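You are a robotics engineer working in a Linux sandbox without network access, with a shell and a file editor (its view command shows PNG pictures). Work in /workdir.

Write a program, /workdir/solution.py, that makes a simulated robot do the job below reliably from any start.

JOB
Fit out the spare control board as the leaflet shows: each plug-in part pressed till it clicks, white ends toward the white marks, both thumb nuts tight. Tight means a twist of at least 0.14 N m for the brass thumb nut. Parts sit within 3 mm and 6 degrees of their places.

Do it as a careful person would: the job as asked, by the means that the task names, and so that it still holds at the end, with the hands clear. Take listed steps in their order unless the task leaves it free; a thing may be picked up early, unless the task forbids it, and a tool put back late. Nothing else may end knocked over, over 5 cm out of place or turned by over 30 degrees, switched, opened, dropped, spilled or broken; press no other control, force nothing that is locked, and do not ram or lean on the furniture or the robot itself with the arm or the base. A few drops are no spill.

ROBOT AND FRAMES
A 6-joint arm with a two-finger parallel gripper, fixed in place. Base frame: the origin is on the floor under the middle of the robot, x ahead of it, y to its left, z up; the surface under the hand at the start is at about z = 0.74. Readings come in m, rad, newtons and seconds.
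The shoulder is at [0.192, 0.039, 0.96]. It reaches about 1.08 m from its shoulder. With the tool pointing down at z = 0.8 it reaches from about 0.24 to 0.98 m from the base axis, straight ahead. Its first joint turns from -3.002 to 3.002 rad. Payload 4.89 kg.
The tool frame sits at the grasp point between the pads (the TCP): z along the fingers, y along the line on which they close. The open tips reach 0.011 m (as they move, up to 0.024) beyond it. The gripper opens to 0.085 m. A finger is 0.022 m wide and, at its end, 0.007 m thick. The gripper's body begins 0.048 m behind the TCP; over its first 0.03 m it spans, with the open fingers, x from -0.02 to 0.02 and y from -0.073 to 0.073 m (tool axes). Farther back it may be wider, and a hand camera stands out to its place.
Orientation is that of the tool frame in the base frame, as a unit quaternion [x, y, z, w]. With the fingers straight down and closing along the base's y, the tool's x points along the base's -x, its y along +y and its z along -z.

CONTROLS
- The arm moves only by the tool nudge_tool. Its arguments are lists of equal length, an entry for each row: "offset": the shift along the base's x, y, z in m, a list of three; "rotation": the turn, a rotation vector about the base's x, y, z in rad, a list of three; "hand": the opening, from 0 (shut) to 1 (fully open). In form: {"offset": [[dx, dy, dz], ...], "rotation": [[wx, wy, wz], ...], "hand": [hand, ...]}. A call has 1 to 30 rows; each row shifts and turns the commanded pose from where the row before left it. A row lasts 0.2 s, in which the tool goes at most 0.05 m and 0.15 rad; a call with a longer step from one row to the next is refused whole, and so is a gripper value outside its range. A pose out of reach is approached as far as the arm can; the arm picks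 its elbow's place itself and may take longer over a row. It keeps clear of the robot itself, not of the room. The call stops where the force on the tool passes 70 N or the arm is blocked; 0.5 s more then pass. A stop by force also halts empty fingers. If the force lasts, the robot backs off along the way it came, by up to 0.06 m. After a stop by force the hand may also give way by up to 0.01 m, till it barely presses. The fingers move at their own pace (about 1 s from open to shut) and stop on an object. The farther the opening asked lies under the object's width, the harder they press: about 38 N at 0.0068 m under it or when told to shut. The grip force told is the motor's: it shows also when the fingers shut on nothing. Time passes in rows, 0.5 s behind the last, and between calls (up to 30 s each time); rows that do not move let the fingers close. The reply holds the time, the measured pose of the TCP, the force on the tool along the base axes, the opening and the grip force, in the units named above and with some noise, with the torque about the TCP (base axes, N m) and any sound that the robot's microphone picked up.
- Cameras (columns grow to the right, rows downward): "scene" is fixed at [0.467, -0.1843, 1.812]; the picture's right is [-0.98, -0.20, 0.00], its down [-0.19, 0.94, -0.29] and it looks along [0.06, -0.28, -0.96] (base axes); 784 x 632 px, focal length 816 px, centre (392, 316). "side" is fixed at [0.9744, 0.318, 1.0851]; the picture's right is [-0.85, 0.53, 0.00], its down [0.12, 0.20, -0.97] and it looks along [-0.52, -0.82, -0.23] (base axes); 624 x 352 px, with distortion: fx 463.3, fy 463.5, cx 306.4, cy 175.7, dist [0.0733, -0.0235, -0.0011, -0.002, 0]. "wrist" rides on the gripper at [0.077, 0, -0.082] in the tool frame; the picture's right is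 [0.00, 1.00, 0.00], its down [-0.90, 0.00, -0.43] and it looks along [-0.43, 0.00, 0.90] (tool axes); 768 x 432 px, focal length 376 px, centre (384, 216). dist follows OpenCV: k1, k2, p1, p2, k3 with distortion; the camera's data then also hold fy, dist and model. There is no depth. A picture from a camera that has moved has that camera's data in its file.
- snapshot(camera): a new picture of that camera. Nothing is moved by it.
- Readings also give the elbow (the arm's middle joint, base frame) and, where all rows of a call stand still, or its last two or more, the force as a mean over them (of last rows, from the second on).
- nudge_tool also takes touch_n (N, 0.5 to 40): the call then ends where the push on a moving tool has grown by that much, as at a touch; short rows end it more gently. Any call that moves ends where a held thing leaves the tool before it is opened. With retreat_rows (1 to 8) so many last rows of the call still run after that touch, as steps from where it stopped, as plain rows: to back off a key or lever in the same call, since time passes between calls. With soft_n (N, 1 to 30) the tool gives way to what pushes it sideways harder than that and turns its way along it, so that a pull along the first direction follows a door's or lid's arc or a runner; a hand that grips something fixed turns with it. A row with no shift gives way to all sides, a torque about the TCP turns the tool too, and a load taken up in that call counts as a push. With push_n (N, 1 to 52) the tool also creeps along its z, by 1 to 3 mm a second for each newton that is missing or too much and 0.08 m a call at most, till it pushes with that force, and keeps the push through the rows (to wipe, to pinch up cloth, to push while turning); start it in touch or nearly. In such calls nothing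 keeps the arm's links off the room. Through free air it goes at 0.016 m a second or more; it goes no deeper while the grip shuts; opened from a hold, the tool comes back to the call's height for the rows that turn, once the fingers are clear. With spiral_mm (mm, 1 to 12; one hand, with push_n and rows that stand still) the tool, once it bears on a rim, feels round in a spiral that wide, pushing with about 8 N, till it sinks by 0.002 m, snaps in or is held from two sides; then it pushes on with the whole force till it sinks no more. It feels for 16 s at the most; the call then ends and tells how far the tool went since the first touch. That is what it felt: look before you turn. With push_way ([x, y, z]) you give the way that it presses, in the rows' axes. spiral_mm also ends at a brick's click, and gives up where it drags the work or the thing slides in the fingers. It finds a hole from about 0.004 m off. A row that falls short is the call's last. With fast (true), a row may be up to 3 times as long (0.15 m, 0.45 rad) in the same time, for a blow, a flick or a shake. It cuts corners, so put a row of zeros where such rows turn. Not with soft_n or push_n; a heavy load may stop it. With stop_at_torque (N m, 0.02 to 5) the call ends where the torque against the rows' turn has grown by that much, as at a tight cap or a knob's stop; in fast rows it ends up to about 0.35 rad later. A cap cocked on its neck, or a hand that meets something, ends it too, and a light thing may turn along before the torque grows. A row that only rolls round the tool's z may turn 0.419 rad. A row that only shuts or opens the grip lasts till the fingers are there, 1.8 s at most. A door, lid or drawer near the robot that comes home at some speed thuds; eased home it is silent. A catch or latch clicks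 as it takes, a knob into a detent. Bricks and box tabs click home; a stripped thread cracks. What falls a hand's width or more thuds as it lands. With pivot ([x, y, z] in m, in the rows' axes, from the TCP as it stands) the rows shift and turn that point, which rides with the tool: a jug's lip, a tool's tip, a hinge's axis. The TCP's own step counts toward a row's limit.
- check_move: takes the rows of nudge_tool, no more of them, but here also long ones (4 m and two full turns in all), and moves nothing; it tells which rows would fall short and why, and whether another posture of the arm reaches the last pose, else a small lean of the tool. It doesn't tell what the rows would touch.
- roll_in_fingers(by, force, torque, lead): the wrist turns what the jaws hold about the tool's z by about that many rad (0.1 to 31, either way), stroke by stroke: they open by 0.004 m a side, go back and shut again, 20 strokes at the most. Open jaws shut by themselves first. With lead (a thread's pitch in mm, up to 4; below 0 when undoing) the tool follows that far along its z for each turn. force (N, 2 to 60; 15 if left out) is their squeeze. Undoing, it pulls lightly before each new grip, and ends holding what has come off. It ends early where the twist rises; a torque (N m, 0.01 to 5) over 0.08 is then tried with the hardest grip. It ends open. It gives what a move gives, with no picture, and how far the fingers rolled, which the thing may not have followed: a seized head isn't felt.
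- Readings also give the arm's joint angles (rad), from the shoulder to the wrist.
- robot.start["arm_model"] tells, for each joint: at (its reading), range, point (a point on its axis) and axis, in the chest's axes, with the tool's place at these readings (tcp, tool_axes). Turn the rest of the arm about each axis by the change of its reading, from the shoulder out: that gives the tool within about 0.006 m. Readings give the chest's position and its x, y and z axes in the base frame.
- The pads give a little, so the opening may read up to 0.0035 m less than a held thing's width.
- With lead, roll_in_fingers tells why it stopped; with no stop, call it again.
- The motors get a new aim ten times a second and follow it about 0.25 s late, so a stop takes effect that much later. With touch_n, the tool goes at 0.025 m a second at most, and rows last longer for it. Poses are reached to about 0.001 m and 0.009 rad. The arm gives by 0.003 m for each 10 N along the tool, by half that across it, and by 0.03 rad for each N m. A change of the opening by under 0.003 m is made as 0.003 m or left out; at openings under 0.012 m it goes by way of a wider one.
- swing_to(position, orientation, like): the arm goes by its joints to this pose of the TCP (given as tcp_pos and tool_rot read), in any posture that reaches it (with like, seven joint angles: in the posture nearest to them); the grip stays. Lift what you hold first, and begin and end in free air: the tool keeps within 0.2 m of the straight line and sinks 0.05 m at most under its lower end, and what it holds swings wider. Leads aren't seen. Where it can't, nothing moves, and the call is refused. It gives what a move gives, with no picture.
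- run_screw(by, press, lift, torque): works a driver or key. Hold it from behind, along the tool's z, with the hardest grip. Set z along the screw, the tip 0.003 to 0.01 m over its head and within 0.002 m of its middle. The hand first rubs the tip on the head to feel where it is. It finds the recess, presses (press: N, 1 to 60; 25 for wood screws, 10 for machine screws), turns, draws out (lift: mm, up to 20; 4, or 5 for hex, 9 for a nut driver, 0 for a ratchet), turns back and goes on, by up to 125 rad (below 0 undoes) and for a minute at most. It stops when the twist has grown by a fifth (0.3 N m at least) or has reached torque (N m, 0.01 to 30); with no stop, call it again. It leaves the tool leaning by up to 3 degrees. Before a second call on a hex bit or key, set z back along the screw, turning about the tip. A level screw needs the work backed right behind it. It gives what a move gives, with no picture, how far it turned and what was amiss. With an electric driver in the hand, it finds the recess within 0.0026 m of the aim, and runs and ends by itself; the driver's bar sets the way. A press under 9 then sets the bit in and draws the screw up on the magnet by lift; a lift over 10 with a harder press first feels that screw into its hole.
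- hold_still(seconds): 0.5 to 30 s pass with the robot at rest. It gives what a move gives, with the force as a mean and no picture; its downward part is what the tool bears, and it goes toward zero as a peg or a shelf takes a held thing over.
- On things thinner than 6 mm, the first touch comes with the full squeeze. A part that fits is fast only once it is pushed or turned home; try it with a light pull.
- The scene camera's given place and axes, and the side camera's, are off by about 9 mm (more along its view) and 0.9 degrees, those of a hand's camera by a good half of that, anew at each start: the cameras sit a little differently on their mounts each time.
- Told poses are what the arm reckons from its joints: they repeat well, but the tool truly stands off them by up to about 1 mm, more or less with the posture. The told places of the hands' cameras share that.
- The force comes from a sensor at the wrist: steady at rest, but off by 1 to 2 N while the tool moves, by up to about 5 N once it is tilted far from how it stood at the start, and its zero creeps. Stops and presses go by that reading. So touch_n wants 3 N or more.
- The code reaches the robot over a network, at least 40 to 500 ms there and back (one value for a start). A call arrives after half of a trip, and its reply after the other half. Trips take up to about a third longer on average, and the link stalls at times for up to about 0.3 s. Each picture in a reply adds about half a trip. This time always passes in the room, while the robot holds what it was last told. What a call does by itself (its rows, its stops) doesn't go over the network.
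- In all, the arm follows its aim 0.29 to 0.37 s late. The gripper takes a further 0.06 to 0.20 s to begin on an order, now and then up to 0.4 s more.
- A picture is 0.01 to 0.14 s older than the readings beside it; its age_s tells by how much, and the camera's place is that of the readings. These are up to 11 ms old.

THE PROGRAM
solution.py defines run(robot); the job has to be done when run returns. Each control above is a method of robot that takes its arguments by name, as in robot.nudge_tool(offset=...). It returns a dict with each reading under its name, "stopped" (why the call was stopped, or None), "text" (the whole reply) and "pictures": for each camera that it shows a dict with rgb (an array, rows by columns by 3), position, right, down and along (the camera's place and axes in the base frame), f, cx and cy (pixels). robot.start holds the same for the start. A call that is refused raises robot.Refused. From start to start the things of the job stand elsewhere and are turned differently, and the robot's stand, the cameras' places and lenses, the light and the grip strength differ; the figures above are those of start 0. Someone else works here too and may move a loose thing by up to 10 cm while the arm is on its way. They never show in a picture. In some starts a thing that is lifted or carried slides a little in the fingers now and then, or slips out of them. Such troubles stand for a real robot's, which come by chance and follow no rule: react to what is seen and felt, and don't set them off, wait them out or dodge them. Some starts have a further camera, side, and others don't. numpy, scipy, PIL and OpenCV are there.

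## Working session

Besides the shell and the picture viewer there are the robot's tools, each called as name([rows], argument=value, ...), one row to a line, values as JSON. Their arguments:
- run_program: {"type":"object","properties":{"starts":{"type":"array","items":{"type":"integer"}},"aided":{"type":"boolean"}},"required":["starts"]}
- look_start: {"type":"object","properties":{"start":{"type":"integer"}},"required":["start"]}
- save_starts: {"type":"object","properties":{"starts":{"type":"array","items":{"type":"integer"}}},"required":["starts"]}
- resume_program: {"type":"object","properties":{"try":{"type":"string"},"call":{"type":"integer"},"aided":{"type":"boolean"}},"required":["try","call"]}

Start 0 reads:
t: 0.0
tcp_pos: [0.3454, -0.4979, 1.0709]
tool_rot: [0.0, 1.0, -0.001, 0.0]
wrist_force: [0.0, 0.0, 0.0]
torque: [0.0, 0.0, 0.0]
gripper_width: 0.0853
finger_force: 0.1
joint angles: [-1.286, 0.169, 0.0, 1.573, 1.742, 1.571, -1.286]
elbow: [0.0871, -0.0661, 1.3789]
chest position: [-0.0, 0.0001, 0.9601]
chest axes: [[1.0, 0.0, 0.0], [0.0, 1.0, 0.0], [0.0, 0.0, 1.0]]
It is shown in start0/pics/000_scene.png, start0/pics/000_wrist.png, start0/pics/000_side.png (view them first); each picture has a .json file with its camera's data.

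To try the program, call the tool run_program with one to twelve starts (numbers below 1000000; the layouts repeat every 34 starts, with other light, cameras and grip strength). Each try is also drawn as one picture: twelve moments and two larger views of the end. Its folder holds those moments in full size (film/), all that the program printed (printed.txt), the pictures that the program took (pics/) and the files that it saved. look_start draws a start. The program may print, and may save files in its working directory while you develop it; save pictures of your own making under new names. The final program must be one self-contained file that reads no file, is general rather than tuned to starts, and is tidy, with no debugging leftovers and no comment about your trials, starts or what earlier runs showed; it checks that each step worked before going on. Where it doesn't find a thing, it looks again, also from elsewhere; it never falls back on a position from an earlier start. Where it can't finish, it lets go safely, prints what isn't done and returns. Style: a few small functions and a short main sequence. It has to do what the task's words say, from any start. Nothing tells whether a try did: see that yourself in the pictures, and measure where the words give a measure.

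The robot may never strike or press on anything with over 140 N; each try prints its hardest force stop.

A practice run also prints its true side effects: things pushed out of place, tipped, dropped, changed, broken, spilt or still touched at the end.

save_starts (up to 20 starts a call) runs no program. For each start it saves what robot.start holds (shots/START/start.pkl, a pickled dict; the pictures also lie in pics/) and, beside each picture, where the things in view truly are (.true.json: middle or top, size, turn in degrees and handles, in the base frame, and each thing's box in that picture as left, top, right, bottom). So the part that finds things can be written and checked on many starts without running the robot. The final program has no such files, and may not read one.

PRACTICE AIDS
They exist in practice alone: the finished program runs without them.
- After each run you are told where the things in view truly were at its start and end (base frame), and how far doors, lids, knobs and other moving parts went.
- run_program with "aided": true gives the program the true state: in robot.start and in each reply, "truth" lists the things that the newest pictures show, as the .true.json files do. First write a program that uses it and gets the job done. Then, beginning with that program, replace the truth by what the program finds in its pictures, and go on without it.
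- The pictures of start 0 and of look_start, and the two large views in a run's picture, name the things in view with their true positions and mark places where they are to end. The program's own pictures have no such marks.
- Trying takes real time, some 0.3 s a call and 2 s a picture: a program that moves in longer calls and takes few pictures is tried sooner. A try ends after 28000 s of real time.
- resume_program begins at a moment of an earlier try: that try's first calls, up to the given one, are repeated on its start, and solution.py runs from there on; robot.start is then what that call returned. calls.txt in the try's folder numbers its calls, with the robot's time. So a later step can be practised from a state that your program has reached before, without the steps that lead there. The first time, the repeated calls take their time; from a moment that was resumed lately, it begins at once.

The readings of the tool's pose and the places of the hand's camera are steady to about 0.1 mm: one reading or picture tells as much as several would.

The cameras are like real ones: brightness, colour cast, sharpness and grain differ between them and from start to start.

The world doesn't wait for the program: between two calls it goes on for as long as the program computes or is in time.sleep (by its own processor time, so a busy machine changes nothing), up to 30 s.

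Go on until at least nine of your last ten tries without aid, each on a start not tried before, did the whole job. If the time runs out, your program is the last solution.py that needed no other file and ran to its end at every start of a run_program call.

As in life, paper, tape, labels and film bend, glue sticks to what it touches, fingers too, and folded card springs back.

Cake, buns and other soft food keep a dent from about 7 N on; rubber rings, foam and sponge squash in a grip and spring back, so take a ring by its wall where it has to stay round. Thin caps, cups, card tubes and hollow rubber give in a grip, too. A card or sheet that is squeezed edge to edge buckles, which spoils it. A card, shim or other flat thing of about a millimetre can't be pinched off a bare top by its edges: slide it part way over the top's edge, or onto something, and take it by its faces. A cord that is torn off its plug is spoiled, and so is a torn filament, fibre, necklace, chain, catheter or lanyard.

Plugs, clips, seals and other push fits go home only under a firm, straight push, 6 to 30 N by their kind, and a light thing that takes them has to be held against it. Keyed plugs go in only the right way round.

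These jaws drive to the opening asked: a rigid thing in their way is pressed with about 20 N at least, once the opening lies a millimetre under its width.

```bash
cd /workdir; ls -laR . | head -50; cat start0/pics/*.json; nproc; free -g; python3 -c "import cv2,scipy,numpy;print(cv2.__version__,scipy.__version__,numpy.__version__)"; pip list 2>/dev/null
```

```text
.:
total 16
drwxr-xr-x  4 agent agent 4096 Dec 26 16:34 .
drwxr-xr-x 22 root  root  4096 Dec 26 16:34 ..
drwxr-xr-x  2 agent agent 4096 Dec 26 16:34 pics
drwxr-xr-x  3 agent agent 4096 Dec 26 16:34 start0

./pics:
total 8
drwxr-xr-x 2 agent agent 4096 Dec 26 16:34 .
drwxr-xr-x 4 agent agent 4096 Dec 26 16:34 ..

./start0:
total 12
drwxr-xr-x 3 agent agent 4096 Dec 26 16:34 .
drwxr-xr-x 4 agent agent 4096 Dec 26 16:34 ..
drwxr-xr-x 2 agent agent 4096 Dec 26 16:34 pics

./start0/pics:
total 1516
drwxr-xr-x 2 agent agent   4096 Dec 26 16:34 .
drwxr-xr-x 3 agent agent   4096 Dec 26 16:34 ..
-rw-r--r-- 1 agent agent    197 Jan  1  1970 000_scene.json
-rw-r--r-- 1 agent agent 744956 Jan  1  1970 000_scene.png
-rw-r--r-- 1 agent agent    275 Jan  1  1970 000_side.json
-rw-r--r-- 1 agent agent 315753 Jan  1  1970 000_side.png
-rw-r--r-- 1 agent agent    197 Jan  1  1970 000_wrist.json
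-rw-r--r-- 1 agent agent 463819 Jan  1  1970 000_wrist.png
{"position": [0.467, -0.1843, 1.812], "right": [-0.9796, -0.2009, 0.0], "down": [-0.1925, 0.9385, -0.2867], "along": [0.0576, -0.2809, -0.958], "f": 815.9, "cx": 392.0, "cy": 316.0, "age_s": 0.123}{"position": [0.9744, 0.318, 1.0851], "right": [-0.8456, 0.5338, 0.0], "down": [0.1237, 0.196, -0.9728], "along": [-0.5192, -0.8226, -0.2318], "f": 463.3, "cx": 306.4, "cy": 175.7, "fy": 463.5, "dist": [0.0733, -0.0235, -0.0011, -0.002, 0], "model": "radial", "age_s": 0.101}{"position": [0.2683, -0.4973, 1.1523], "right": [-0.0003, 1.0, -0.002], "down": [0.9035, 0.0011, 0.4284], "along": [0.4284, -0.0016, -0.9035], "f": 375.7, "cx": 384.0, "cy": 216.0, "age_s": 0.106}2
               total        used        free      shared  buff/cache   available
Mem:               3           0           3           0           0           3
Swap:              0           0           0
4.12.0 1.16.1 2.3.5
```

View /workdir/start0/pics/000_scene.png

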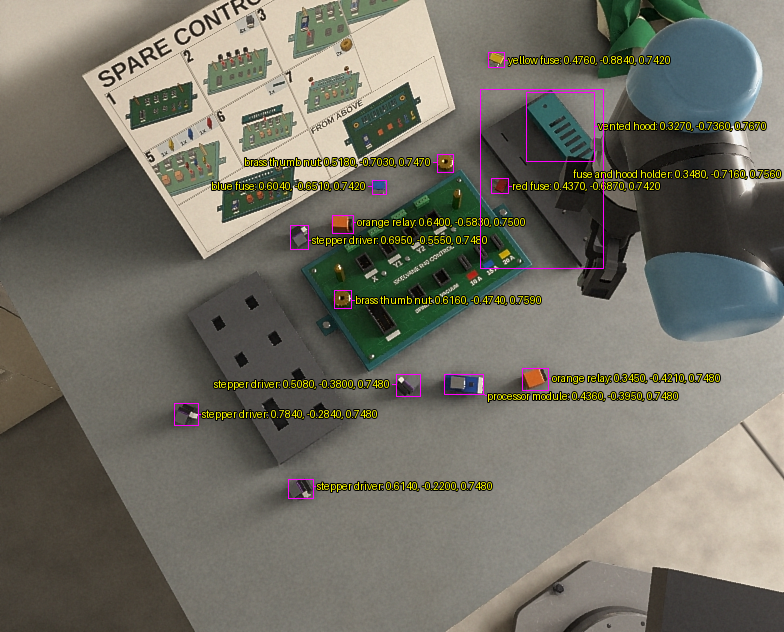

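View /workdir/start0/pics/000_wrist.png

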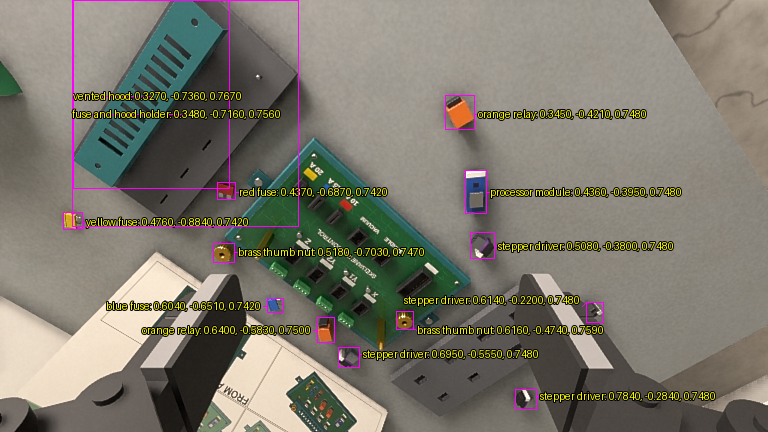

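View /workdir/start0/pics/000_side.png

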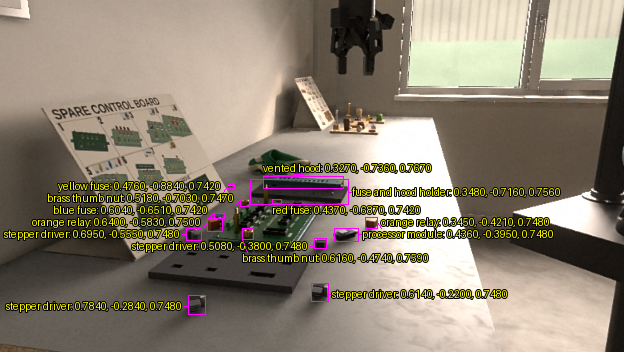

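save_starts(starts=[0,1,2,3,4,5,6,7,8,9,10,11,12,13,14,15,16,17,18,19])

```text
shots/0: start.pkl, pics/000_scene.true.json, pics/000_wrist.true.json, pics/000_side.true.json
shots/1: start.pkl, pics/000_scene.true.json, pics/000_wrist.true.json, pics/000_side.true.json
shots/2: start.pkl, pics/000_scene.true.json, pics/000_wrist.true.json, pics/000_side.true.json
shots/3: start.pkl, pics/000_scene.true.json, pics/000_wrist.true.json, pics/000_side.true.json
shots/4: start.pkl, pics/000_scene.true.json, pics/000_wrist.true.json, pics/000_side.true.json
shots/5: start.pkl, pics/000_scene.true.json, pics/000_wrist.true.json, pics/000_side.true.json
shots/6: start.pkl, pics/000_scene.true.json, pics/000_wrist.true.json, pics/000_side.true.json
shots/7: start.pkl, pics/000_scene.true.json, pics/000_wrist.true.json, pics/000_side.true.json
shots/8: start.pkl, pics/000_scene.true.json, pics/000_wrist.true.json, pics/000_side.true.json
shots/9: start.pkl, pics/000_scene.true.json, pics/000_wrist.true.json, pics/000_side.true.json
shots/10: start.pkl, pics/000_scene.true.json, pics/000_wrist.true.json, pics/000_side.true.json
shots/11: start.pkl, pics/000_scene.true.json, pics/000_wrist.true.json, pics/000_side.true.json
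shots/12: start.pkl, pics/000_scene.true.json, pics/000_wrist.true.json, pics/000_side.true.json
shots/13: start.pkl, pics/000_scene.true.json, pics/000_wrist.true.json, pics/000_side.true.json
shots/14: start.pkl, pics/000_scene.true.json, pics/000_wrist.true.json, pics/000_side.true.json
shots/15: start.pkl, pics/000_scene.true.json, pics/000_wrist.true.json, pics/000_side.true.json
shots/16: start.pkl, pics/000_scene.true.json, pics/000_wrist.true.json, pics/000_side.true.json
shots/17: start.pkl, pics/000_scene.true.json, pics/000_wrist.true.json, pics/000_side.true.json
shots/18: start.pkl, pics/000_scene.true.json, pics/000_wrist.true.json, pics/000_side.true.json
shots/19: start.pkl, pics/000_scene.true.json, pics/000_wrist.true.json, pics/000_side.true.json
```

look_start(start=1)

```text
t: 0.0
tcp_pos: [0.634, 0.0149, 1.063]
tool_rot: [0.0, 1.0, 0.0, 0.001]
wrist_force: [0.0, 0.0, 0.0]
torque: [0.0, 0.0, 0.0]
gripper_width: 0.0851
finger_force: 0.2
joint angles: [-0.209, 0.173, 0.0, 1.588, 1.761, 1.571, -0.209]
elbow: [0.1329, -0.0082, 1.3789]
chest position: [-0.0001, 0.0, 0.96]
chest axes: [[1.0, 0.0004, 0.0], [-0.0004, 1.0, 0.0], [0.0, 0.0, 1.0]]
pictures: runs/002_start1/pics/000_scene.png, runs/002_start1/pics/000_wrist.png, runs/002_start1/pics/000_side.png
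```

save_starts(starts=[20,21,22,23,24,25,26,27,28,29,30,31,32,33])

```text
shots/20: start.pkl, pics/000_scene.true.json, pics/000_wrist.true.json, pics/000_side.true.json
shots/21: start.pkl, pics/000_scene.true.json, pics/000_wrist.true.json, pics/000_side.true.json
shots/22: start.pkl, pics/000_scene.true.json, pics/000_wrist.true.json, pics/000_side.true.json
shots/23: start.pkl, pics/000_scene.true.json, pics/000_wrist.true.json, pics/000_side.true.json
shots/24: start.pkl, pics/000_scene.true.json, pics/000_wrist.true.json, pics/000_side.true.json
shots/25: start.pkl, pics/000_scene.true.json, pics/000_wrist.true.json, pics/000_side.true.json
shots/26: start.pkl, pics/000_scene.true.json, pics/000_wrist.true.json, pics/000_side.true.json
shots/27: start.pkl, pics/000_scene.true.json, pics/000_wrist.true.json, pics/000_side.true.json
shots/28: start.pkl, pics/000_scene.true.json, pics/000_wrist.true.json, pics/000_side.true.json
shots/29: start.pkl, pics/000_scene.true.json, pics/000_wrist.true.json, pics/000_side.true.json
shots/30: start.pkl, pics/000_scene.true.json, pics/000_wrist.true.json, pics/000_side.true.json
shots/31: start.pkl, pics/000_scene.true.json, pics/000_wrist.true.json, pics/000_side.true.json
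shots/32: start.pkl, pics/000_scene.true.json, pics/000_wrist.true.json, pics/000_side.true.json
shots/33: start.pkl, pics/000_scene.true.json, pics/000_wrist.true.json, pics/000_side.true.json
```

```bash
cd /workdir; ls shots/0 shots/0/pics; cat shots/0/pics/000_scene.true.json; python3 -c "
import pickle
d=pickle.load(open('shots/0/start.pkl','rb'))
for k,v in d.items():
    if k!='pictures': print(k,v)
print({k:(v if k!='rgb' else v.shape) for k,v in d['pictures']['wrist'].items()})
"
```

```text
shots/0:
pics
start.pkl

shots/0/pics:
000_scene.json
000_scene.png
000_scene.true.json
000_side.json
000_side.png
000_side.true.json
000_wrist.json
000_wrist.png
000_wrist.true.json
{"time_s": 0.0, "things": [{"name": "vented hood", "centre": [0.327, -0.736, 0.767], "size": [0.216, 0.044, 0.013], "yaw": -45.0, "tilt": 0, "foot_top_z": [0.761, 0.774], "box": [526, 92, 594, 161]}, {"name": "stepper driver", "centre": [0.695, -0.555, 0.748], "size": [0.017, 0.023, 0.026], "yaw": 136.0, "tilt": 96, "foot_top_z": [0.739, 0.758], "box": [290, 225, 308, 249]}, {"name": "stepper driver", "centre": [0.784, -0.284, 0.748], "size": [0.017, 0.023, 0.026], "yaw": 79.0, "tilt": 96, "foot_top_z": [0.739, 0.758], "box": [174, 403, 198, 425]}, {"name": "stepper driver", "centre": [0.508, -0.38, 0.748], "size": [0.017, 0.023, 0.026], "yaw": -121.0, "tilt": 96, "foot_top_z": [0.739, 0.758], "box": [396, 374, 420, 396]}, {"name": "stepper driver", "centre": [0.614, -0.22, 0.748], "size": [0.017, 0.023, 0.026], "yaw": 44.0, "tilt": 96, "foot_top_z": [0.739, 0.758], "box": [288, 479, 313, 498]}, {"name": "processor module", "centre": [0.436, -0.395, 0.748], "size": [0.021, 0.049, 0.016], "yaw": -85.0, "tilt": 0, "foot_top_z": [0.74, 0.756], "box": [444, 374, 483, 394]}, {"name": "orange relay",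 "centre": [0.64, -0.583, 0.75], "size": [0.017, 0.02, 0.028], "yaw": -83.0, "tilt": 90, "foot_top_z": [0.74, 0.76], "box": [332, 215, 353, 233]}, {"name": "orange relay", "centre": [0.345, -0.421, 0.748], "size": [0.017, 0.02, 0.028], "yaw": -149.0, "tilt": 90, "foot_top_z": [0.74, 0.757], "box": [522, 368, 548, 390]}, {"name": "red fuse", "centre": [0.437, -0.687, 0.742], "size": [0.005, 0.019, 0.019], "yaw": -17.0, "tilt": 87, "foot_top_z": [0.739, 0.745], "box": [491, 178, 508, 193]}, {"name": "blue fuse", "centre": [0.604, -0.651, 0.742], "size": [0.005, 0.019, 0.019], "yaw": 99.0, "tilt": 87, "foot_top_z": [0.739, 0.745], "box": [372, 180, 386, 194]}, {"name": "yellow fuse", "centre": [0.476, -0.884, 0.742], "size": [0.005, 0.019, 0.019], "yaw": 75.0, "tilt": 87, "foot_top_z": [0.739, 0.745], "box": [488, 52, 504, 67]}, {"name": "brass thumb nut", "centre": [0.518, -0.703, 0.747], "size": [0.022, 0.022, 0.014], "yaw": -76.0, "tilt": 0, "foot_top_z": [0.74, 0.754], "box": [437, 154, 453, 172]}, {"name": "brass thumb nut", "centre": [0.616, -0.474, 0.759], "size": [0.022, 0.022, 0.014], "yaw": 57.0, "tilt": 0, "foot_top_z": [0.752, 0.766], "box": [334, 290, 351, 308]}, {"name": "fuse and hood holder", "centre": [0.348, -0.716, 0.756], "size": [0.125, 0.24, 0.032], "yaw": -135.0, "tilt": 0, "foot_top_z": [0.74, 0.772], "box": [480, 89, 603, 268]}]}stopped None
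text t: 0.0
tcp_pos: [0.3454, -0.4979, 1.0709]
tool_rot: [0.0, 1.0, -0.001, 0.0]
wrist_force: [0.0, 0.0, 0.0]
torque: [0.0, 0.0, 0.0]
gripper_width: 0.0853
finger_force: 0.1
joint angles: [-1.286, 0.169, 0.0, 1.573, 1.742, 1.571, -1.286]
elbow: [0.0871, -0.0661, 1.3789]
chest position: [-0.0, 0.0001, 0.9601]
chest axes: [[1.0, 0.0, 0.0], [0.0, 1.0, 0.0], [0.0, 0.0, 1.0]]
t 0.0
tcp_pos [0.3454, -0.4979, 1.0709]
tool_rot [0.0, 1.0, -0.001, 0.0]
wrist_force [0.0, 0.0, 0.0]
torque [0.0, 0.0, 0.0]
gripper_width 0.0853
finger_force 0.1
joint angles [-1.286, 0.169, 0.0, 1.573, 1.742, 1.571, -1.286]
elbow [0.0871, -0.0661, 1.3789]
chest position [-0.0, 0.0001, 0.9601]
chest axes [[1.0, 0.0, 0.0], [0.0, 1.0, 0.0], [0.0, 0.0, 1.0]]
arm_model {'at': [-1.28561, 0.1686, 0.0, 1.57184, 1.74201, 1.57132, -1.28561], 'range': [[-2.96706, 2.96706], [-1.65806, 1.95477], [0.0, 0.0], [0.03491, 2.86234], [-1.15192, 4.76475], [-2.96706, 2.96706], [-3.05433, 3.05433]], 'point': [[0.06, 0.0, 0.0], [0.1924, 0.0388, 0.0], [0.1924, 0.0388, 0.0], [0.0868, -0.0665, 0.419], [0.1955, -0.4372, 0.3528], [0.3174, -0.4015, 0.3528], [0.3455, -0.4976, 0.253]], 'axis': [[0.0, 0.0, 1.0], [0.9596, 0.2814, 0.0], [0.0, 0.0, 0.0], [0.9596, 0.2814, 0.0], [-0.9596, -0.2814, 0.0], [-0.2814, 0.9596, -0.0016], [-0.0001, -0.0017, -1.0]], 'slides': [False, False, False, False, False, False, False], 'tcp': [0.3455, -0.4978, 0.1109], 'tool_axes': [[-1.0, 0.0, 0.0001], [0.0, 1.0, -0.0017], [-0.0001, -0.0017, -1.0]]}
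{'position': array([ 0.2683, -0.4973,  1.1523]), 'right': array([-3.e-04,  1.e+00, -2.e-03]), 'down': array([0.9035, 0.0011, 0.4284]), 'along': array([ 0.4284, -0.0016, -0.9035]), 'f': 375.7, 'cx': 384.0, 'cy': 216.0, 'age_s': 0.106, 'rgb': (432, 768, 3)}
```

View /workdir/runs/002_start1/pics/000_scene.png

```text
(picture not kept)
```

```bash
cd /workdir; cat > /tmp/l.py <<'E'
import json,pickle,numpy as np,glob
for s in range(34):
    d=pickle.load(open(f'shots/{s}/start.pkl','rb'))
    th={}
    for f in glob.glob(f'shots/{s}/pics/*.true.json'):
        for t in json.load(open(f))['things']:
            th[(t['name'],tuple(t['centre']))]=t
    print('==',s,d['tcp_pos'],d['tool_rot'],list(d['pictures']), d['arm_model']['point'][1], d['chest position'])
    for k in sorted(th):
        t=th[k]
        print('   ',t['name'][:14].ljust(14),t['centre'],t['size'],t['yaw'],t['tilt'],t['foot_top_z'], {k:v for k,v in t.items() if k not in('name','centre','size','yaw','tilt','foot_top_z','box')} or '')
E
python3 /tmp/l.py > /tmp/all.txt; head -100 /tmp/all.txt; grep == /tmp/all.txt
```

```text
== 0 [0.3454, -0.4979, 1.0709] [0.0, 1.0, -0.001, 0.0] ['scene', 'wrist', 'side'] [0.1924, 0.0388, 0.0] [-0.0, 0.0001, 0.9601]
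    blue fuse      [0.604, -0.651, 0.742] [0.005, 0.019, 0.019] 99.0 87 [0.739, 0.745] 
    brass thumb nu [0.518, -0.703, 0.747] [0.022, 0.022, 0.014] -76.0 0 [0.74, 0.754] 
    brass thumb nu [0.616, -0.474, 0.759] [0.022, 0.022, 0.014] 57.0 0 [0.752, 0.766] 
    fuse and hood  [0.348, -0.716, 0.756] [0.125, 0.24, 0.032] -135.0 0 [0.74, 0.772] 
    orange relay   [0.345, -0.421, 0.748] [0.017, 0.02, 0.028] -149.0 90 [0.74, 0.757] 
    orange relay   [0.64, -0.583, 0.75] [0.017, 0.02, 0.028] -83.0 90 [0.74, 0.76] 
    processor modu [0.436, -0.395, 0.748] [0.021, 0.049, 0.016] -85.0 0 [0.74, 0.756] 
    red fuse       [0.437, -0.687, 0.742] [0.005, 0.019, 0.019] -17.0 87 [0.739, 0.745] 
    stepper driver [0.508, -0.38, 0.748] [0.017, 0.023, 0.026] -121.0 96 [0.739, 0.758] 
    stepper driver [0.614, -0.22, 0.748] [0.017, 0.023, 0.026] 44.0 96 [0.739, 0.758] 
    stepper driver [0.695, -0.555, 0.748] [0.017, 0.023, 0.026] 136.0 96 [0.739, 0.758] 
    stepper driver [0.784, -0.284, 0.748] [0.017, 0.023, 0.026] 79.0 96 [0.739, 0.758] 
    vented hood    [0.327, -0.736, 0.767] [0.216, 0.044, 0.013] -45.0 0 [0.761, 0.774] 
    yellow fuse    [0.476, -0.884, 0.742] [0.005, 0.019, 0.019] 75.0 87 [0.739, 0.745] 
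== 1 [0.634, 0.0149, 1.063] [0.0, 1.0, 0.0, 0.001] ['scene', 'wrist', 'side'] [0.0888, 0.135, 0.0] [-0.0001, 0.0, 0.96]
    blue fuse      [0.588, -0.16, 0.742] [0.005, 0.019, 0.019] -166.0 87 [0.739, 0.745] 
    brass thumb nu [0.642, -0.406, 0.747] [0.022, 0.022, 0.014] 149.0 0 [0.74, 0.754] 
    brass thumb nu [0.688, -0.3, 0.747] [0.022, 0.022, 0.014] 54.0 0 [0.74, 0.754] 
    module holder  [0.802, 0.08, 0.747] [0.11, 0.24, 0.014] -90.0 0 [0.74, 0.754] 
    orange relay   [0.768, 0.182, 0.748] [0.017, 0.02, 0.028] -61.0 90 [0.74, 0.757] 
    orange relay   [0.913, 0.175, 0.748] [0.017, 0.02, 0.028] -39.0 90 [0.74, 0.757] 
    processor modu [0.628, -0.04, 0.748] [0.021, 0.049, 0.016] 123.0 0 [0.74, 0.756] 
    red fuse       [0.925, -0.198, 0.742] [0.005, 0.019, 0.019] -167.0 87 [0.739, 0.745] 
    stepper driver [0.696, -0.008, 0.748] [0.017, 0.023, 0.026] -161.0 96 [0.739, 0.758] 
    stepper driver [0.856, 0.227, 0.748] [0.017, 0.023, 0.026] -104.0 96 [0.739, 0.758] 
    stepper driver [0.925, -0.028, 0.748] [0.017, 0.023, 0.026] 63.0 96 [0.739, 0.758] 
    stepper driver [0.936, -0.144, 0.748] [0.017, 0.023, 0.026] -151.0 96 [0.739, 0.758] 
    vented hood    [0.798, -0.478, 0.767] [0.216, 0.044, 0.013] 0.0 0 [0.761, 0.774] 
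    yellow fuse    [0.669, -0.142, 0.742] [0.005, 0.019, 0.019] -1.0 87 [0.739, 0.745] 
== 2 [0.5067, 0.2467, 1.1102] [-0.001, 1.0, 0.0, 0.001] ['scene', 'wrist', 'side'] [0.0274, 0.1341, 0.0] [-0.0001, 0.0, 0.9601]
    blue fuse      [0.413, 0.495, 0.742] [0.005, 0.019, 0.019] -125.0 87 [0.739, 0.745] 
    brass thumb nu [0.598, 0.408, 0.759] [0.022, 0.022, 0.014] -48.0 0 [0.752, 0.766] 
    brass thumb nu [0.74, 0.296, 0.747] [0.022, 0.022, 0.014] -38.0 0 [0.74, 0.754] 
    fuse and hood  [0.601, 0.094, 0.756] [0.125, 0.24, 0.032] -87.0 0 [0.74, 0.772] 
    orange relay   [0.365, 0.355, 0.748] [0.017, 0.02, 0.028] -171.0 90 [0.74, 0.757] 
    orange relay   [0.734, 0.515, 0.748] [0.017, 0.02, 0.028] -115.0 90 [0.74, 0.757] 
    processor modu [0.557, 0.739, 0.748] [0.021, 0.049, 0.016] -179.0 0 [0.74, 0.756] 
    red fuse       [0.546, 0.215, 0.742] [0.005, 0.019, 0.019] 3.0 87 [0.739, 0.745] 
    stepper driver [0.354, 0.462, 0.748] [0.017, 0.023, 0.026] 171.0 96 [0.739, 0.758] 
    stepper driver [0.71, 0.373, 0.75] [0.017, 0.023, 0.026] 31.0 118 [0.734, 0.766] 
    stepper driver [0.75, 0.577, 0.748] [0.017, 0.023, 0.026] 24.0 96 [0.739, 0.758] 
    stepper driver [0.768, 0.632, 0.748] [0.017, 0.023, 0.026] 150.0 96 [0.739, 0.758] 
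    vented hood    [0.602, 0.065, 0.767] [0.216, 0.044, 0.013] 3.0 0 [0.761, 0.774] 
    yellow fuse    [0.747, 0.35, 0.742] [0.005, 0.019, 0.019] 153.0 87 [0.739, 0.745] 
== 3 [0.5278, -0.145, 1.0945] [-0.001, 1.0, 0.0, 0.0] ['scene', 'wrist', 'side'] [0.1354, 0.1156, 0.0] [0.0001, 0.0001, 0.9601]
== 0 [0.3454, -0.4979, 1.0709] [0.0, 1.0, -0.001, 0.0] ['scene', 'wrist', 'side'] [0.1924, 0.0388, 0.0] [-0.0, 0.0001, 0.9601]
== 1 [0.634, 0.0149, 1.063] [0.0, 1.0, 0.0, 0.001] ['scene', 'wrist', 'side'] [0.0888, 0.135, 0.0] [-0.0001, 0.0, 0.96]
== 2 [0.5067, 0.2467, 1.1102] [-0.001, 1.0, 0.0, 0.001] ['scene', 'wrist', 'side'] [0.0274, 0.1341, 0.0] [-0.0001, 0.0, 0.9601]
== 3 [0.5278, -0.145, 1.0945] [-0.001, 1.0, 0.0, 0.0] ['scene', 'wrist', 'side'] [0.1354, 0.1156, 0.0] [0.0001, 0.0001, 0.9601]Traceback (most recent call last):
  File "/tmp/l.py", line 11, in <module>
    print('   ',t['name'][:14].ljust(14),t['centre'],t['size'],t['yaw'],t['tilt'],t['foot_top_z'], {k:v for k,v in t.items() if k not in('name','centre','size','yaw','tilt','foot_top_z','box')} or '')
                                                     ~^^^^^^^^
KeyError: 'size'
```

```bash
cd /workdir; sed -i "s/t\['size'\],t\['yaw'\],t\['tilt'\],t\['foot_top_z'\]/t.get('yaw'),t.get('tilt'),t.get('foot_top_z')/" /tmp/l.py; python3 /tmp/l.py > /tmp/all.txt; grep == /tmp/all.txt | cut -c1-120;  python3 - <<'E'
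import json,glob,collections
c=collections.defaultdict(collections.Counter)
for s in range(34):
    th={}
    for f in glob.glob(f'shots/{s}/pics/*.true.json'):
        for t in json.load(open(f))['things']:
            th[(t['name'],tuple(t['centre']))]=t
    for t in th.values():
        c[t['name']][(t.get('tilt'),t['centre'][2])]+=1
        if 'size' not in t: print(s,t)
for k,v in c.items(): print(k,sorted(v.items(),key=lambda x:-x[1]))
E
```

```text
== 0 [0.3454, -0.4979, 1.0709] [0.0, 1.0, -0.001, 0.0] ['scene', 'wrist', 'side'] [0.1924, 0.0388, 0.0] [-0.0, 0.0001, 0
== 1 [0.634, 0.0149, 1.063] [0.0, 1.0, 0.0, 0.001] ['scene', 'wrist', 'side'] [0.0888, 0.135, 0.0] [-0.0001, 0.0, 0.96]
== 2 [0.5067, 0.2467, 1.1102] [-0.001, 1.0, 0.0, 0.001] ['scene', 'wrist', 'side'] [0.0274, 0.1341, 0.0] [-0.0001, 0.0, 
== 3 [0.5278, -0.145, 1.0945] [-0.001, 1.0, 0.0, 0.0] ['scene', 'wrist', 'side'] [0.1354, 0.1156, 0.0] [0.0001, 0.0001, 
== 4 [0.5566, 0.0614, 1.0909] [-0.001, 1.0, -0.001, 0.0] ['scene', 'wrist', 'side'] [0.0803, 0.1365, 0.0] [-0.0002, 0.00
== 5 [0.3, 0.4621, 1.1062] [0.0, 1.0, 0.0, 0.0] ['scene', 'wrist', 'side'] [-0.042, 0.093, 0.0] [0.0002, 0.0, 0.96]
== 6 [0.4191, 0.1916, 1.0461] [0.0, 1.0, 0.0, 0.0] ['scene', 'wrist', 'side'] [0.0387, 0.1363, 0.0] [-0.0001, 0.0001, 0.
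== 7 [0.4966, 0.2161, 1.0996] [0.0, 1.0, 0.0, 0.0] ['scene', 'wrist', 'side'] [0.0352, 0.1358, 0.0] [-0.0001, -0.0, 0.95
== 8 [0.1534, 0.4786, 1.0735] [0.0, 1.0, 0.0, 0.0] ['scene', 'wrist', 'side'] [-0.063, 0.0626, 0.0] [-0.0001, -0.0, 0.96
== 9 [-0.0804, 0.5694, 1.0144] [0.0, 1.0, 0.001, 0.0] ['scene', 'wrist', 'side'] [-0.078, -0.0016, 0.0] [0.0, 0.0, 0.960
== 10 [0.5703, -0.1377, 1.0654] [0.0, 1.0, 0.0, -0.001] ['scene', 'wrist', 'side'] [0.1286, 0.1198, 0.0] [0.0001, -0.000
== 11 [0.3848, 0.2969, 1.0467] [-0.001, 1.0, 0.0, -0.001] ['scene', 'wrist', 'side'] [0.0025, 0.1254, 0.0] [0.0, -0.0001
== 12 [0.5925, 0.1912, 1.0952] [-0.001, 1.0, -0.001, -0.001] ['scene', 'wrist', 'side'] [0.0453, 0.1372, 0.0] [-0.0001, 
== 13 [0.437, -0.0541, 1.0236] [-0.003, 1.0, -0.001, 0.0] ['scene', 'wrist', 'side'] [0.1263, 0.121, 0.0] [-0.0, -0.0001
== 14 [0.2393, 0.4393, 1.0453] [0.0, 1.0, 0.0, 0.0] ['scene', 'wrist', 'side'] [-0.0478, 0.0861, 0.0] [0.0002, 0.0, 0.96
== 15 [-0.174, 0.5029, 1.0817] [0.001, 1.0, 0.0, 0.0] ['scene', 'wrist', 'side'] [-0.0755, -0.0263, 0.0] [-0.0, -0.0001,
== 16 [0.2736, 0.5493, 1.0184] [0.0, 1.0, 0.0, 0.0] ['scene', 'wrist', 'side'] [-0.0539, 0.0779, 0.0] [-0.0001, -0.0, 0.
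== 17 [0.5606, 0.0019, 1.0267] [0.0, 1.0, -0.001, 0.001] ['scene', 'wrist', 'side'] [0.0964, 0.1331, 0.0] [0.0001, 0.000
== 18 [0.62, 0.1338, 1.0601] [0.001, 1.0, 0.0, 0.0] ['scene', 'wrist', 'side'] [0.06, 0.138, 0.0] [0.0001, -0.0, 0.9602]
== 19 [0.388, -0.1885, 1.061] [0.0, 1.0, -0.001, -0.001] ['scene', 'wrist', 'side'] [0.1665, 0.0877, 0.0] [-0.0001, 0.00
== 20 [0.5007, 0.3388, 1.0954] [0.0, 1.0, 0.0, 0.0] ['scene', 'wrist', 'side'] [0.0048, 0.1265, 0.0] [-0.0003, -0.0, 0.9
== 21 [0.3701, 0.3103, 1.0772] [0.002, 1.0, 0.0, 0.001] ['scene', 'wrist', 'side'] [-0.0032, 0.1227, 0.0] [-0.0, 0.0, 0.
== 22 [0.503, -0.1001, 1.0476] [-0.001, 1.0, 0.0, 0.0] ['scene', 'wrist', 'side'] [0.1288, 0.1196, 0.0] [-0.0001, 0.0001
== 23 [-0.0956, 0.5469, 1.0563] [0.0, 1.0, 0.001, 0.0] ['scene', 'wrist', 'side'] [-0.0779, -0.0055, 0.0] [-0.0, -0.0, 0
== 24 [0.1781, 0.5703, 1.0409] [0.0, 1.0, 0.0, 0.0] ['scene', 'wrist', 'side'] [-0.0651, 0.0583, 0.0] [-0.0001, 0.0001, 
== 25 [0.0047, 0.4605, 1.0985] [0.001, 1.0, -0.001, 0.0] ['scene', 'wrist', 'side'] [-0.0759, 0.0238, 0.0] [0.0001, 0.00
== 26 [0.4371, 0.4566, 1.0948] [-0.001, 1.0, 0.0, 0.0] ['scene', 'wrist', 'side'] [-0.0237, 0.1097, 0.0] [-0.0, 0.0, 0.9
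== 27 [0.609, -0.0845, 1.0865] [0.0, 1.0, 0.0, 0.0] ['scene', 'wrist', 'side'] [0.1133, 0.1273, 0.0] [0.0, 0.0, 0.9599]
== 28 [0.4475, 0.1929, 1.0854] [-0.001, 1.0, 0.0, 0.001] ['scene', 'wrist', 'side'] [0.0396, 0.1365, 0.0] [0.0, -0.0, 0.
== 29 [0.2602, 0.3657, 1.077] [0.0, 1.0, 0.0, 0.0] ['scene', 'wrist', 'side'] [-0.0333, 0.1017, 0.0] [0.0001, 0.0001, 0.
== 30 [0.2974, 0.3398, 1.0177] [0.001, 1.0, 0.0, 0.0] ['scene', 'wrist', 'side'] [-0.0215, 0.1113, 0.0] [-0.0001, -0.0, 
== 31 [0.2883, 0.5417, 1.015] [-0.001, 1.0, 0.0, 0.0] ['scene', 'wrist', 'side'] [-0.0516, 0.0812, 0.0] [-0.0, 0.0001, 0
== 32 [0.0941, 0.586, 1.0111] [0.0, 1.0, 0.0, 0.0] ['scene', 'wrist', 'side'] [-0.0723, 0.0393, 0.0] [-0.0001, -0.0, 0.9
== 33 [0.5879, -0.182, 1.111] [-0.001, 1.0, 0.0, 0.0] ['scene', 'wrist', 'side'] [0.135, 0.1159, 0.0] [0.0002, 0.0, 0.96
3 {'name': 'bar towel', 'centre': [0.793, -0.162, 0.76], 'corners': [[0.676, -0.198, 0.743], [0.824, -0.275, 0.759], [0.888, -0.158, 0.761], [0.753, -0.045, 0.741]], 'top_z': 0.813, 'own_corners': [[0.753, -0.045, 0.741], [0.835, -0.121, 0.741], [0.787, -0.251, 0.741], [0.676, -0.198, 0.743]], 'lies_open': 0.27, 'box': [451, 31, 548, 122]}
4 {'name': 'bar towel', 'centre': [0.743, -0.162, 0.76], 'corners': [[0.626, -0.198, 0.743], [0.774, -0.275, 0.759], [0.838, -0.158, 0.761], [0.703, -0.045, 0.741]], 'top_z': 0.813, 'own_corners': [[0.703, -0.045, 0.741], [0.785, -0.121, 0.741], [0.737, -0.251, 0.741], [0.626, -0.198, 0.743]], 'lies_open': 0.27}
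13 {'name': 'bar towel', 'centre': [0.743, -0.162, 0.76], 'corners': [[0.626, -0.198, 0.743], [0.774, -0.275, 0.759], [0.838, -0.158, 0.761], [0.703, -0.045, 0.741]], 'top_z': 0.813, 'own_corners': [[0.703, -0.045, 0.741], [0.785, -0.121, 0.741], [0.737, -0.251, 0.741], [0.626, -0.198, 0.743]], 'lies_open': 0.27, 'box': [631, 131, 784, 264]}
17 {'name': 'bar towel', 'centre': [0.743, -0.262, 0.76], 'corners': [[0.626, -0.298, 0.743], [0.774, -0.375, 0.759], [0.838, -0.259, 0.761], [0.703, -0.145, 0.741]], 'top_z': 0.813, 'own_corners': [[0.703, -0.145, 0.741], [0.785, -0.222, 0.741], [0.737, -0.351, 0.741], [0.626, -0.298, 0.743]], 'lies_open': 0.27, 'box': [531, 109, 649, 133]}
22 {'name': 'bar towel', 'centre': [0.743, -0.212, 0.76], 'corners': [[0.626, -0.248, 0.743], [0.774, -0.325, 0.759], [0.838, -0.208, 0.761], [0.703, -0.095, 0.741]], 'top_z': 0.813, 'own_corners': [[0.703, -0.095, 0.741], [0.785, -0.171, 0.741], [0.737, -0.301, 0.741], [0.626, -0.248, 0.743]], 'lies_open': 0.27, 'box': [333, 0, 448, 93]}
27 {'name': 'bar towel', 'centre': [0.793, -0.212, 0.76], 'corners': [[0.676, -0.248, 0.743], [0.824, -0.325, 0.759], [0.888, -0.208, 0.761], [0.753, -0.095, 0.741]], 'top_z': 0.813, 'own_corners': [[0.753, -0.095, 0.741], [0.835, -0.171, 0.741], [0.787, -0.301, 0.741], [0.676, -0.248, 0.743]], 'lies_open': 0.27, 'box': [558, 91, 687, 209]}
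vented hood [((0, 0.767), 34)]
stepper driver [((96, 0.748), 123), ((118, 0.75), 1), ((94, 0.757), 1), ((94, 0.751), 1), ((114, 0.752), 1), ((115, 0.752), 1), ((113, 0.755), 1), ((82, 0.749), 1), ((92, 0.748), 1), ((128, 0.754), 1), ((86, 0.754), 1), ((180, 0.753), 1), ((0, 0.761), 1), ((110, 0.752), 1)]
processor module [((0, 0.748), 31), ((26, 0.756), 1), ((63, 0.75), 1), ((180, 0.748), 1)]
orange relay [((90, 0.748), 63), ((90, 0.75), 2), ((109, 0.752), 1), ((110, 0.753), 1), ((111, 0.753), 1)]
red fuse [((87, 0.742), 33), ((87, 0.749), 1)]
blue fuse [((87, 0.742), 31), ((125, 0.747), 1), ((108, 0.751), 1), ((0, 0.757), 1)]
yellow fuse [((87, 0.742), 29), ((30, 0.748), 1), ((121, 0.751), 1), ((115, 0.748), 1), ((111, 0.749), 1), ((143, 0.752), 1)]
brass thumb nut [((0, 0.747), 42), ((0, 0.759), 20), ((180, 0.747), 1), ((65, 0.751), 1), ((7, 0.76), 1), ((1, 0.762), 1), ((0, 0.761), 1), ((12, 0.759), 1)]
fuse and hood holder [((0, 0.756), 13)]
module holder [((0, 0.747), 8)]
bar towel [((None, 0.76), 6)]
control board leaflet [((0, 0.873), 3)]
```

```bash
cd /workdir; mkdir -p tmp; python3 - <<'E'
import cv2,numpy as np
for k in range(4):
    ims=[cv2.resize(cv2.imread(f'shots/{s}/pics/000_scene.png'),None,fx=.75,fy=.75,interpolation=cv2.INTER_AREA) for s in range(k*9,min(34,k*9+9))]
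    while len(ims)<9: ims.append(ims[0]*0)
    cv2.imwrite(f'tmp/m{k}.jpg',np.vstack([np.hstack(ims[i*3:i*3+3]) for i in range(3)]))
E
```

```text
(no output)
```

View /workdir/tmp/m0.jpg

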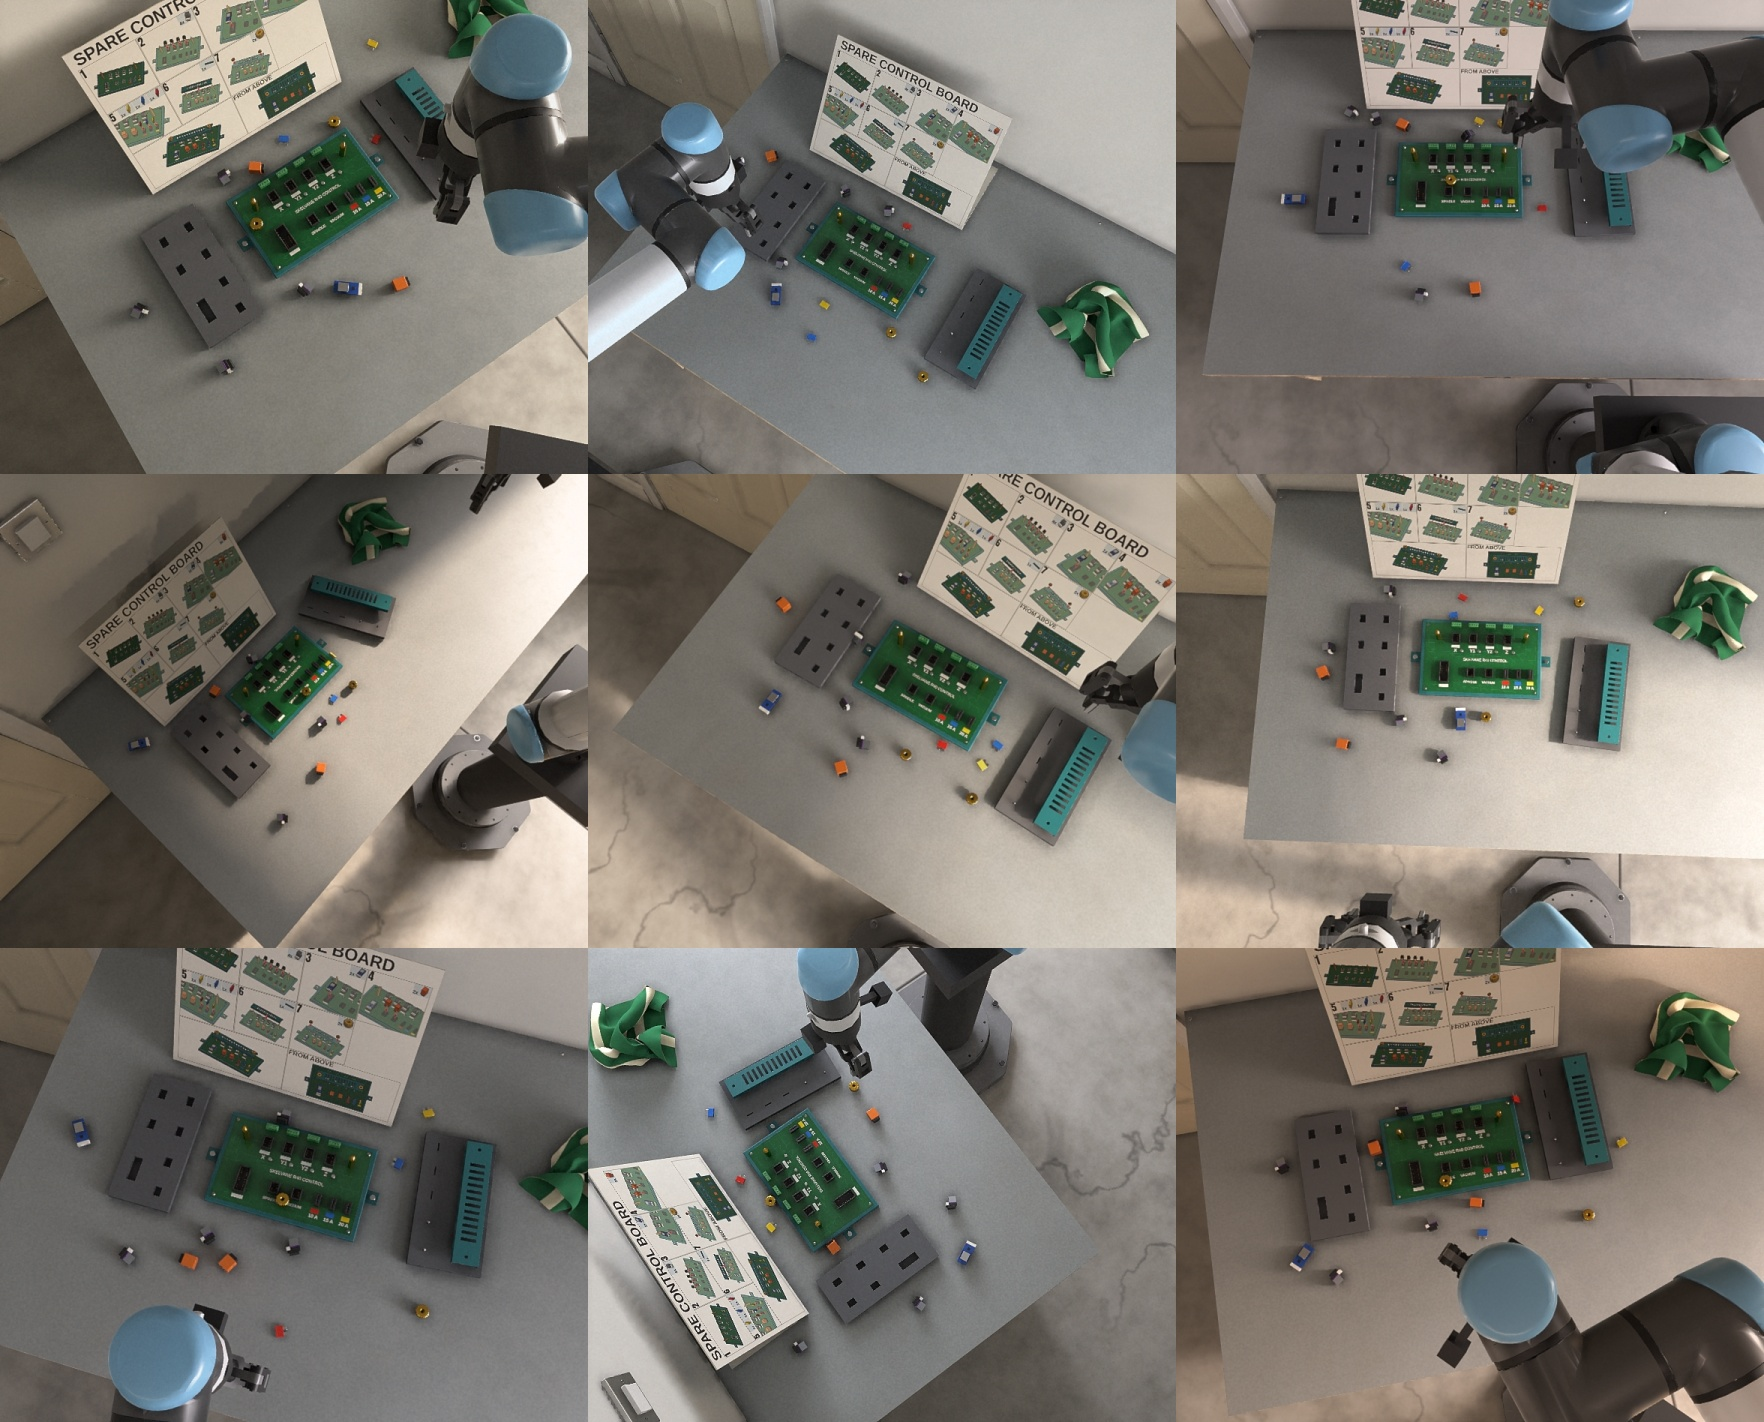

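```bash
cd /workdir; cat > solution.py <<'E'
import numpy as np, cv2, pickle, os, sys
from scipy.spatial.transform import Rotation as Rot

class A:
    def __init__(s, robot):
        s.r=robot; s.last=robot.start
        s.p=np.array(robot.start['tcp_pos']); s.R=Rot.from_quat(robot.start['tool_rot']); s.h=1.0
    def move(s,p,R=None,**kw):
        R=R or s.R
        d=np.array(p)-s.p; w=(R*s.R.inv()).as_rotvec()
        n=int(max(1,np.ceil(np.linalg.norm(d)/0.045),np.ceil(np.linalg.norm(w)/0.14)))
        s.last=s.r.nudge_tool(offset=[list(d/n)]*n,rotation=[list(w/n)]*n,hand=[s.h]*n,**kw)
        s.p=np.array(p); s.R=R
        print(s.last['text'], list(s.last.get('pictures',{})), s.p, s.R.as_quat())
        return s.last
def down(yaw,pitch=0):
    return Rot.from_euler('z',yaw)*Rot.from_euler('y',pitch)*Rot.from_quat([0,1,0,0])
def run(robot):
    print(os.getcwd(), os.listdir('.'), sys.version, [a for a in dir(robot) if a[0]!='_'])
    a=A(robot)
    def look(target,dist,yaw,pitch):
        R=down(yaw,pitch)
        al=R.apply([-0.4284,0,0.9035])
        cam=np.array(target)-al*dist
        p=cam-R.apply([0.077,0,-0.082])
        a.move(p,R)
        r=robot.snapshot(camera='wrist')
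        print(r['text'],r.keys())
    # start 1
    look([0.80,-0.16,0.75],0.25,0,np.radians(25.4))
    look([0.80,-0.10,0.75],0.17,0,np.radians(25.4))
    look([0.80,-0.22,0.75],0.17,0,np.radians(25.4))
    look([1.06,-0.16,0.88],0.28,0,np.radians(-25))
    look([1.08,-0.07,0.91],0.18,0,np.radians(-25))
    look([1.08,-0.25,0.91],0.18,0,np.radians(-25))
    look([1.03,-0.25,0.83],0.18,0,np.radians(-15))
    look([1.03,-0.07,0.83],0.18,0,np.radians(-15))
    look([0.80,0.08,0.75],0.2,0,np.radians(25.4))
    look([0.66,-0.03,0.75],0.13,0,np.radians(0))
    look([0.66,-0.15,0.75],0.13,0,np.radians(0))
    look([0.66,-0.35,0.75],0.14,0,np.radians(0))
    look([0.80,-0.45,0.77],0.2,0,np.radians(25.4))
E
```

```text
(no output)
```

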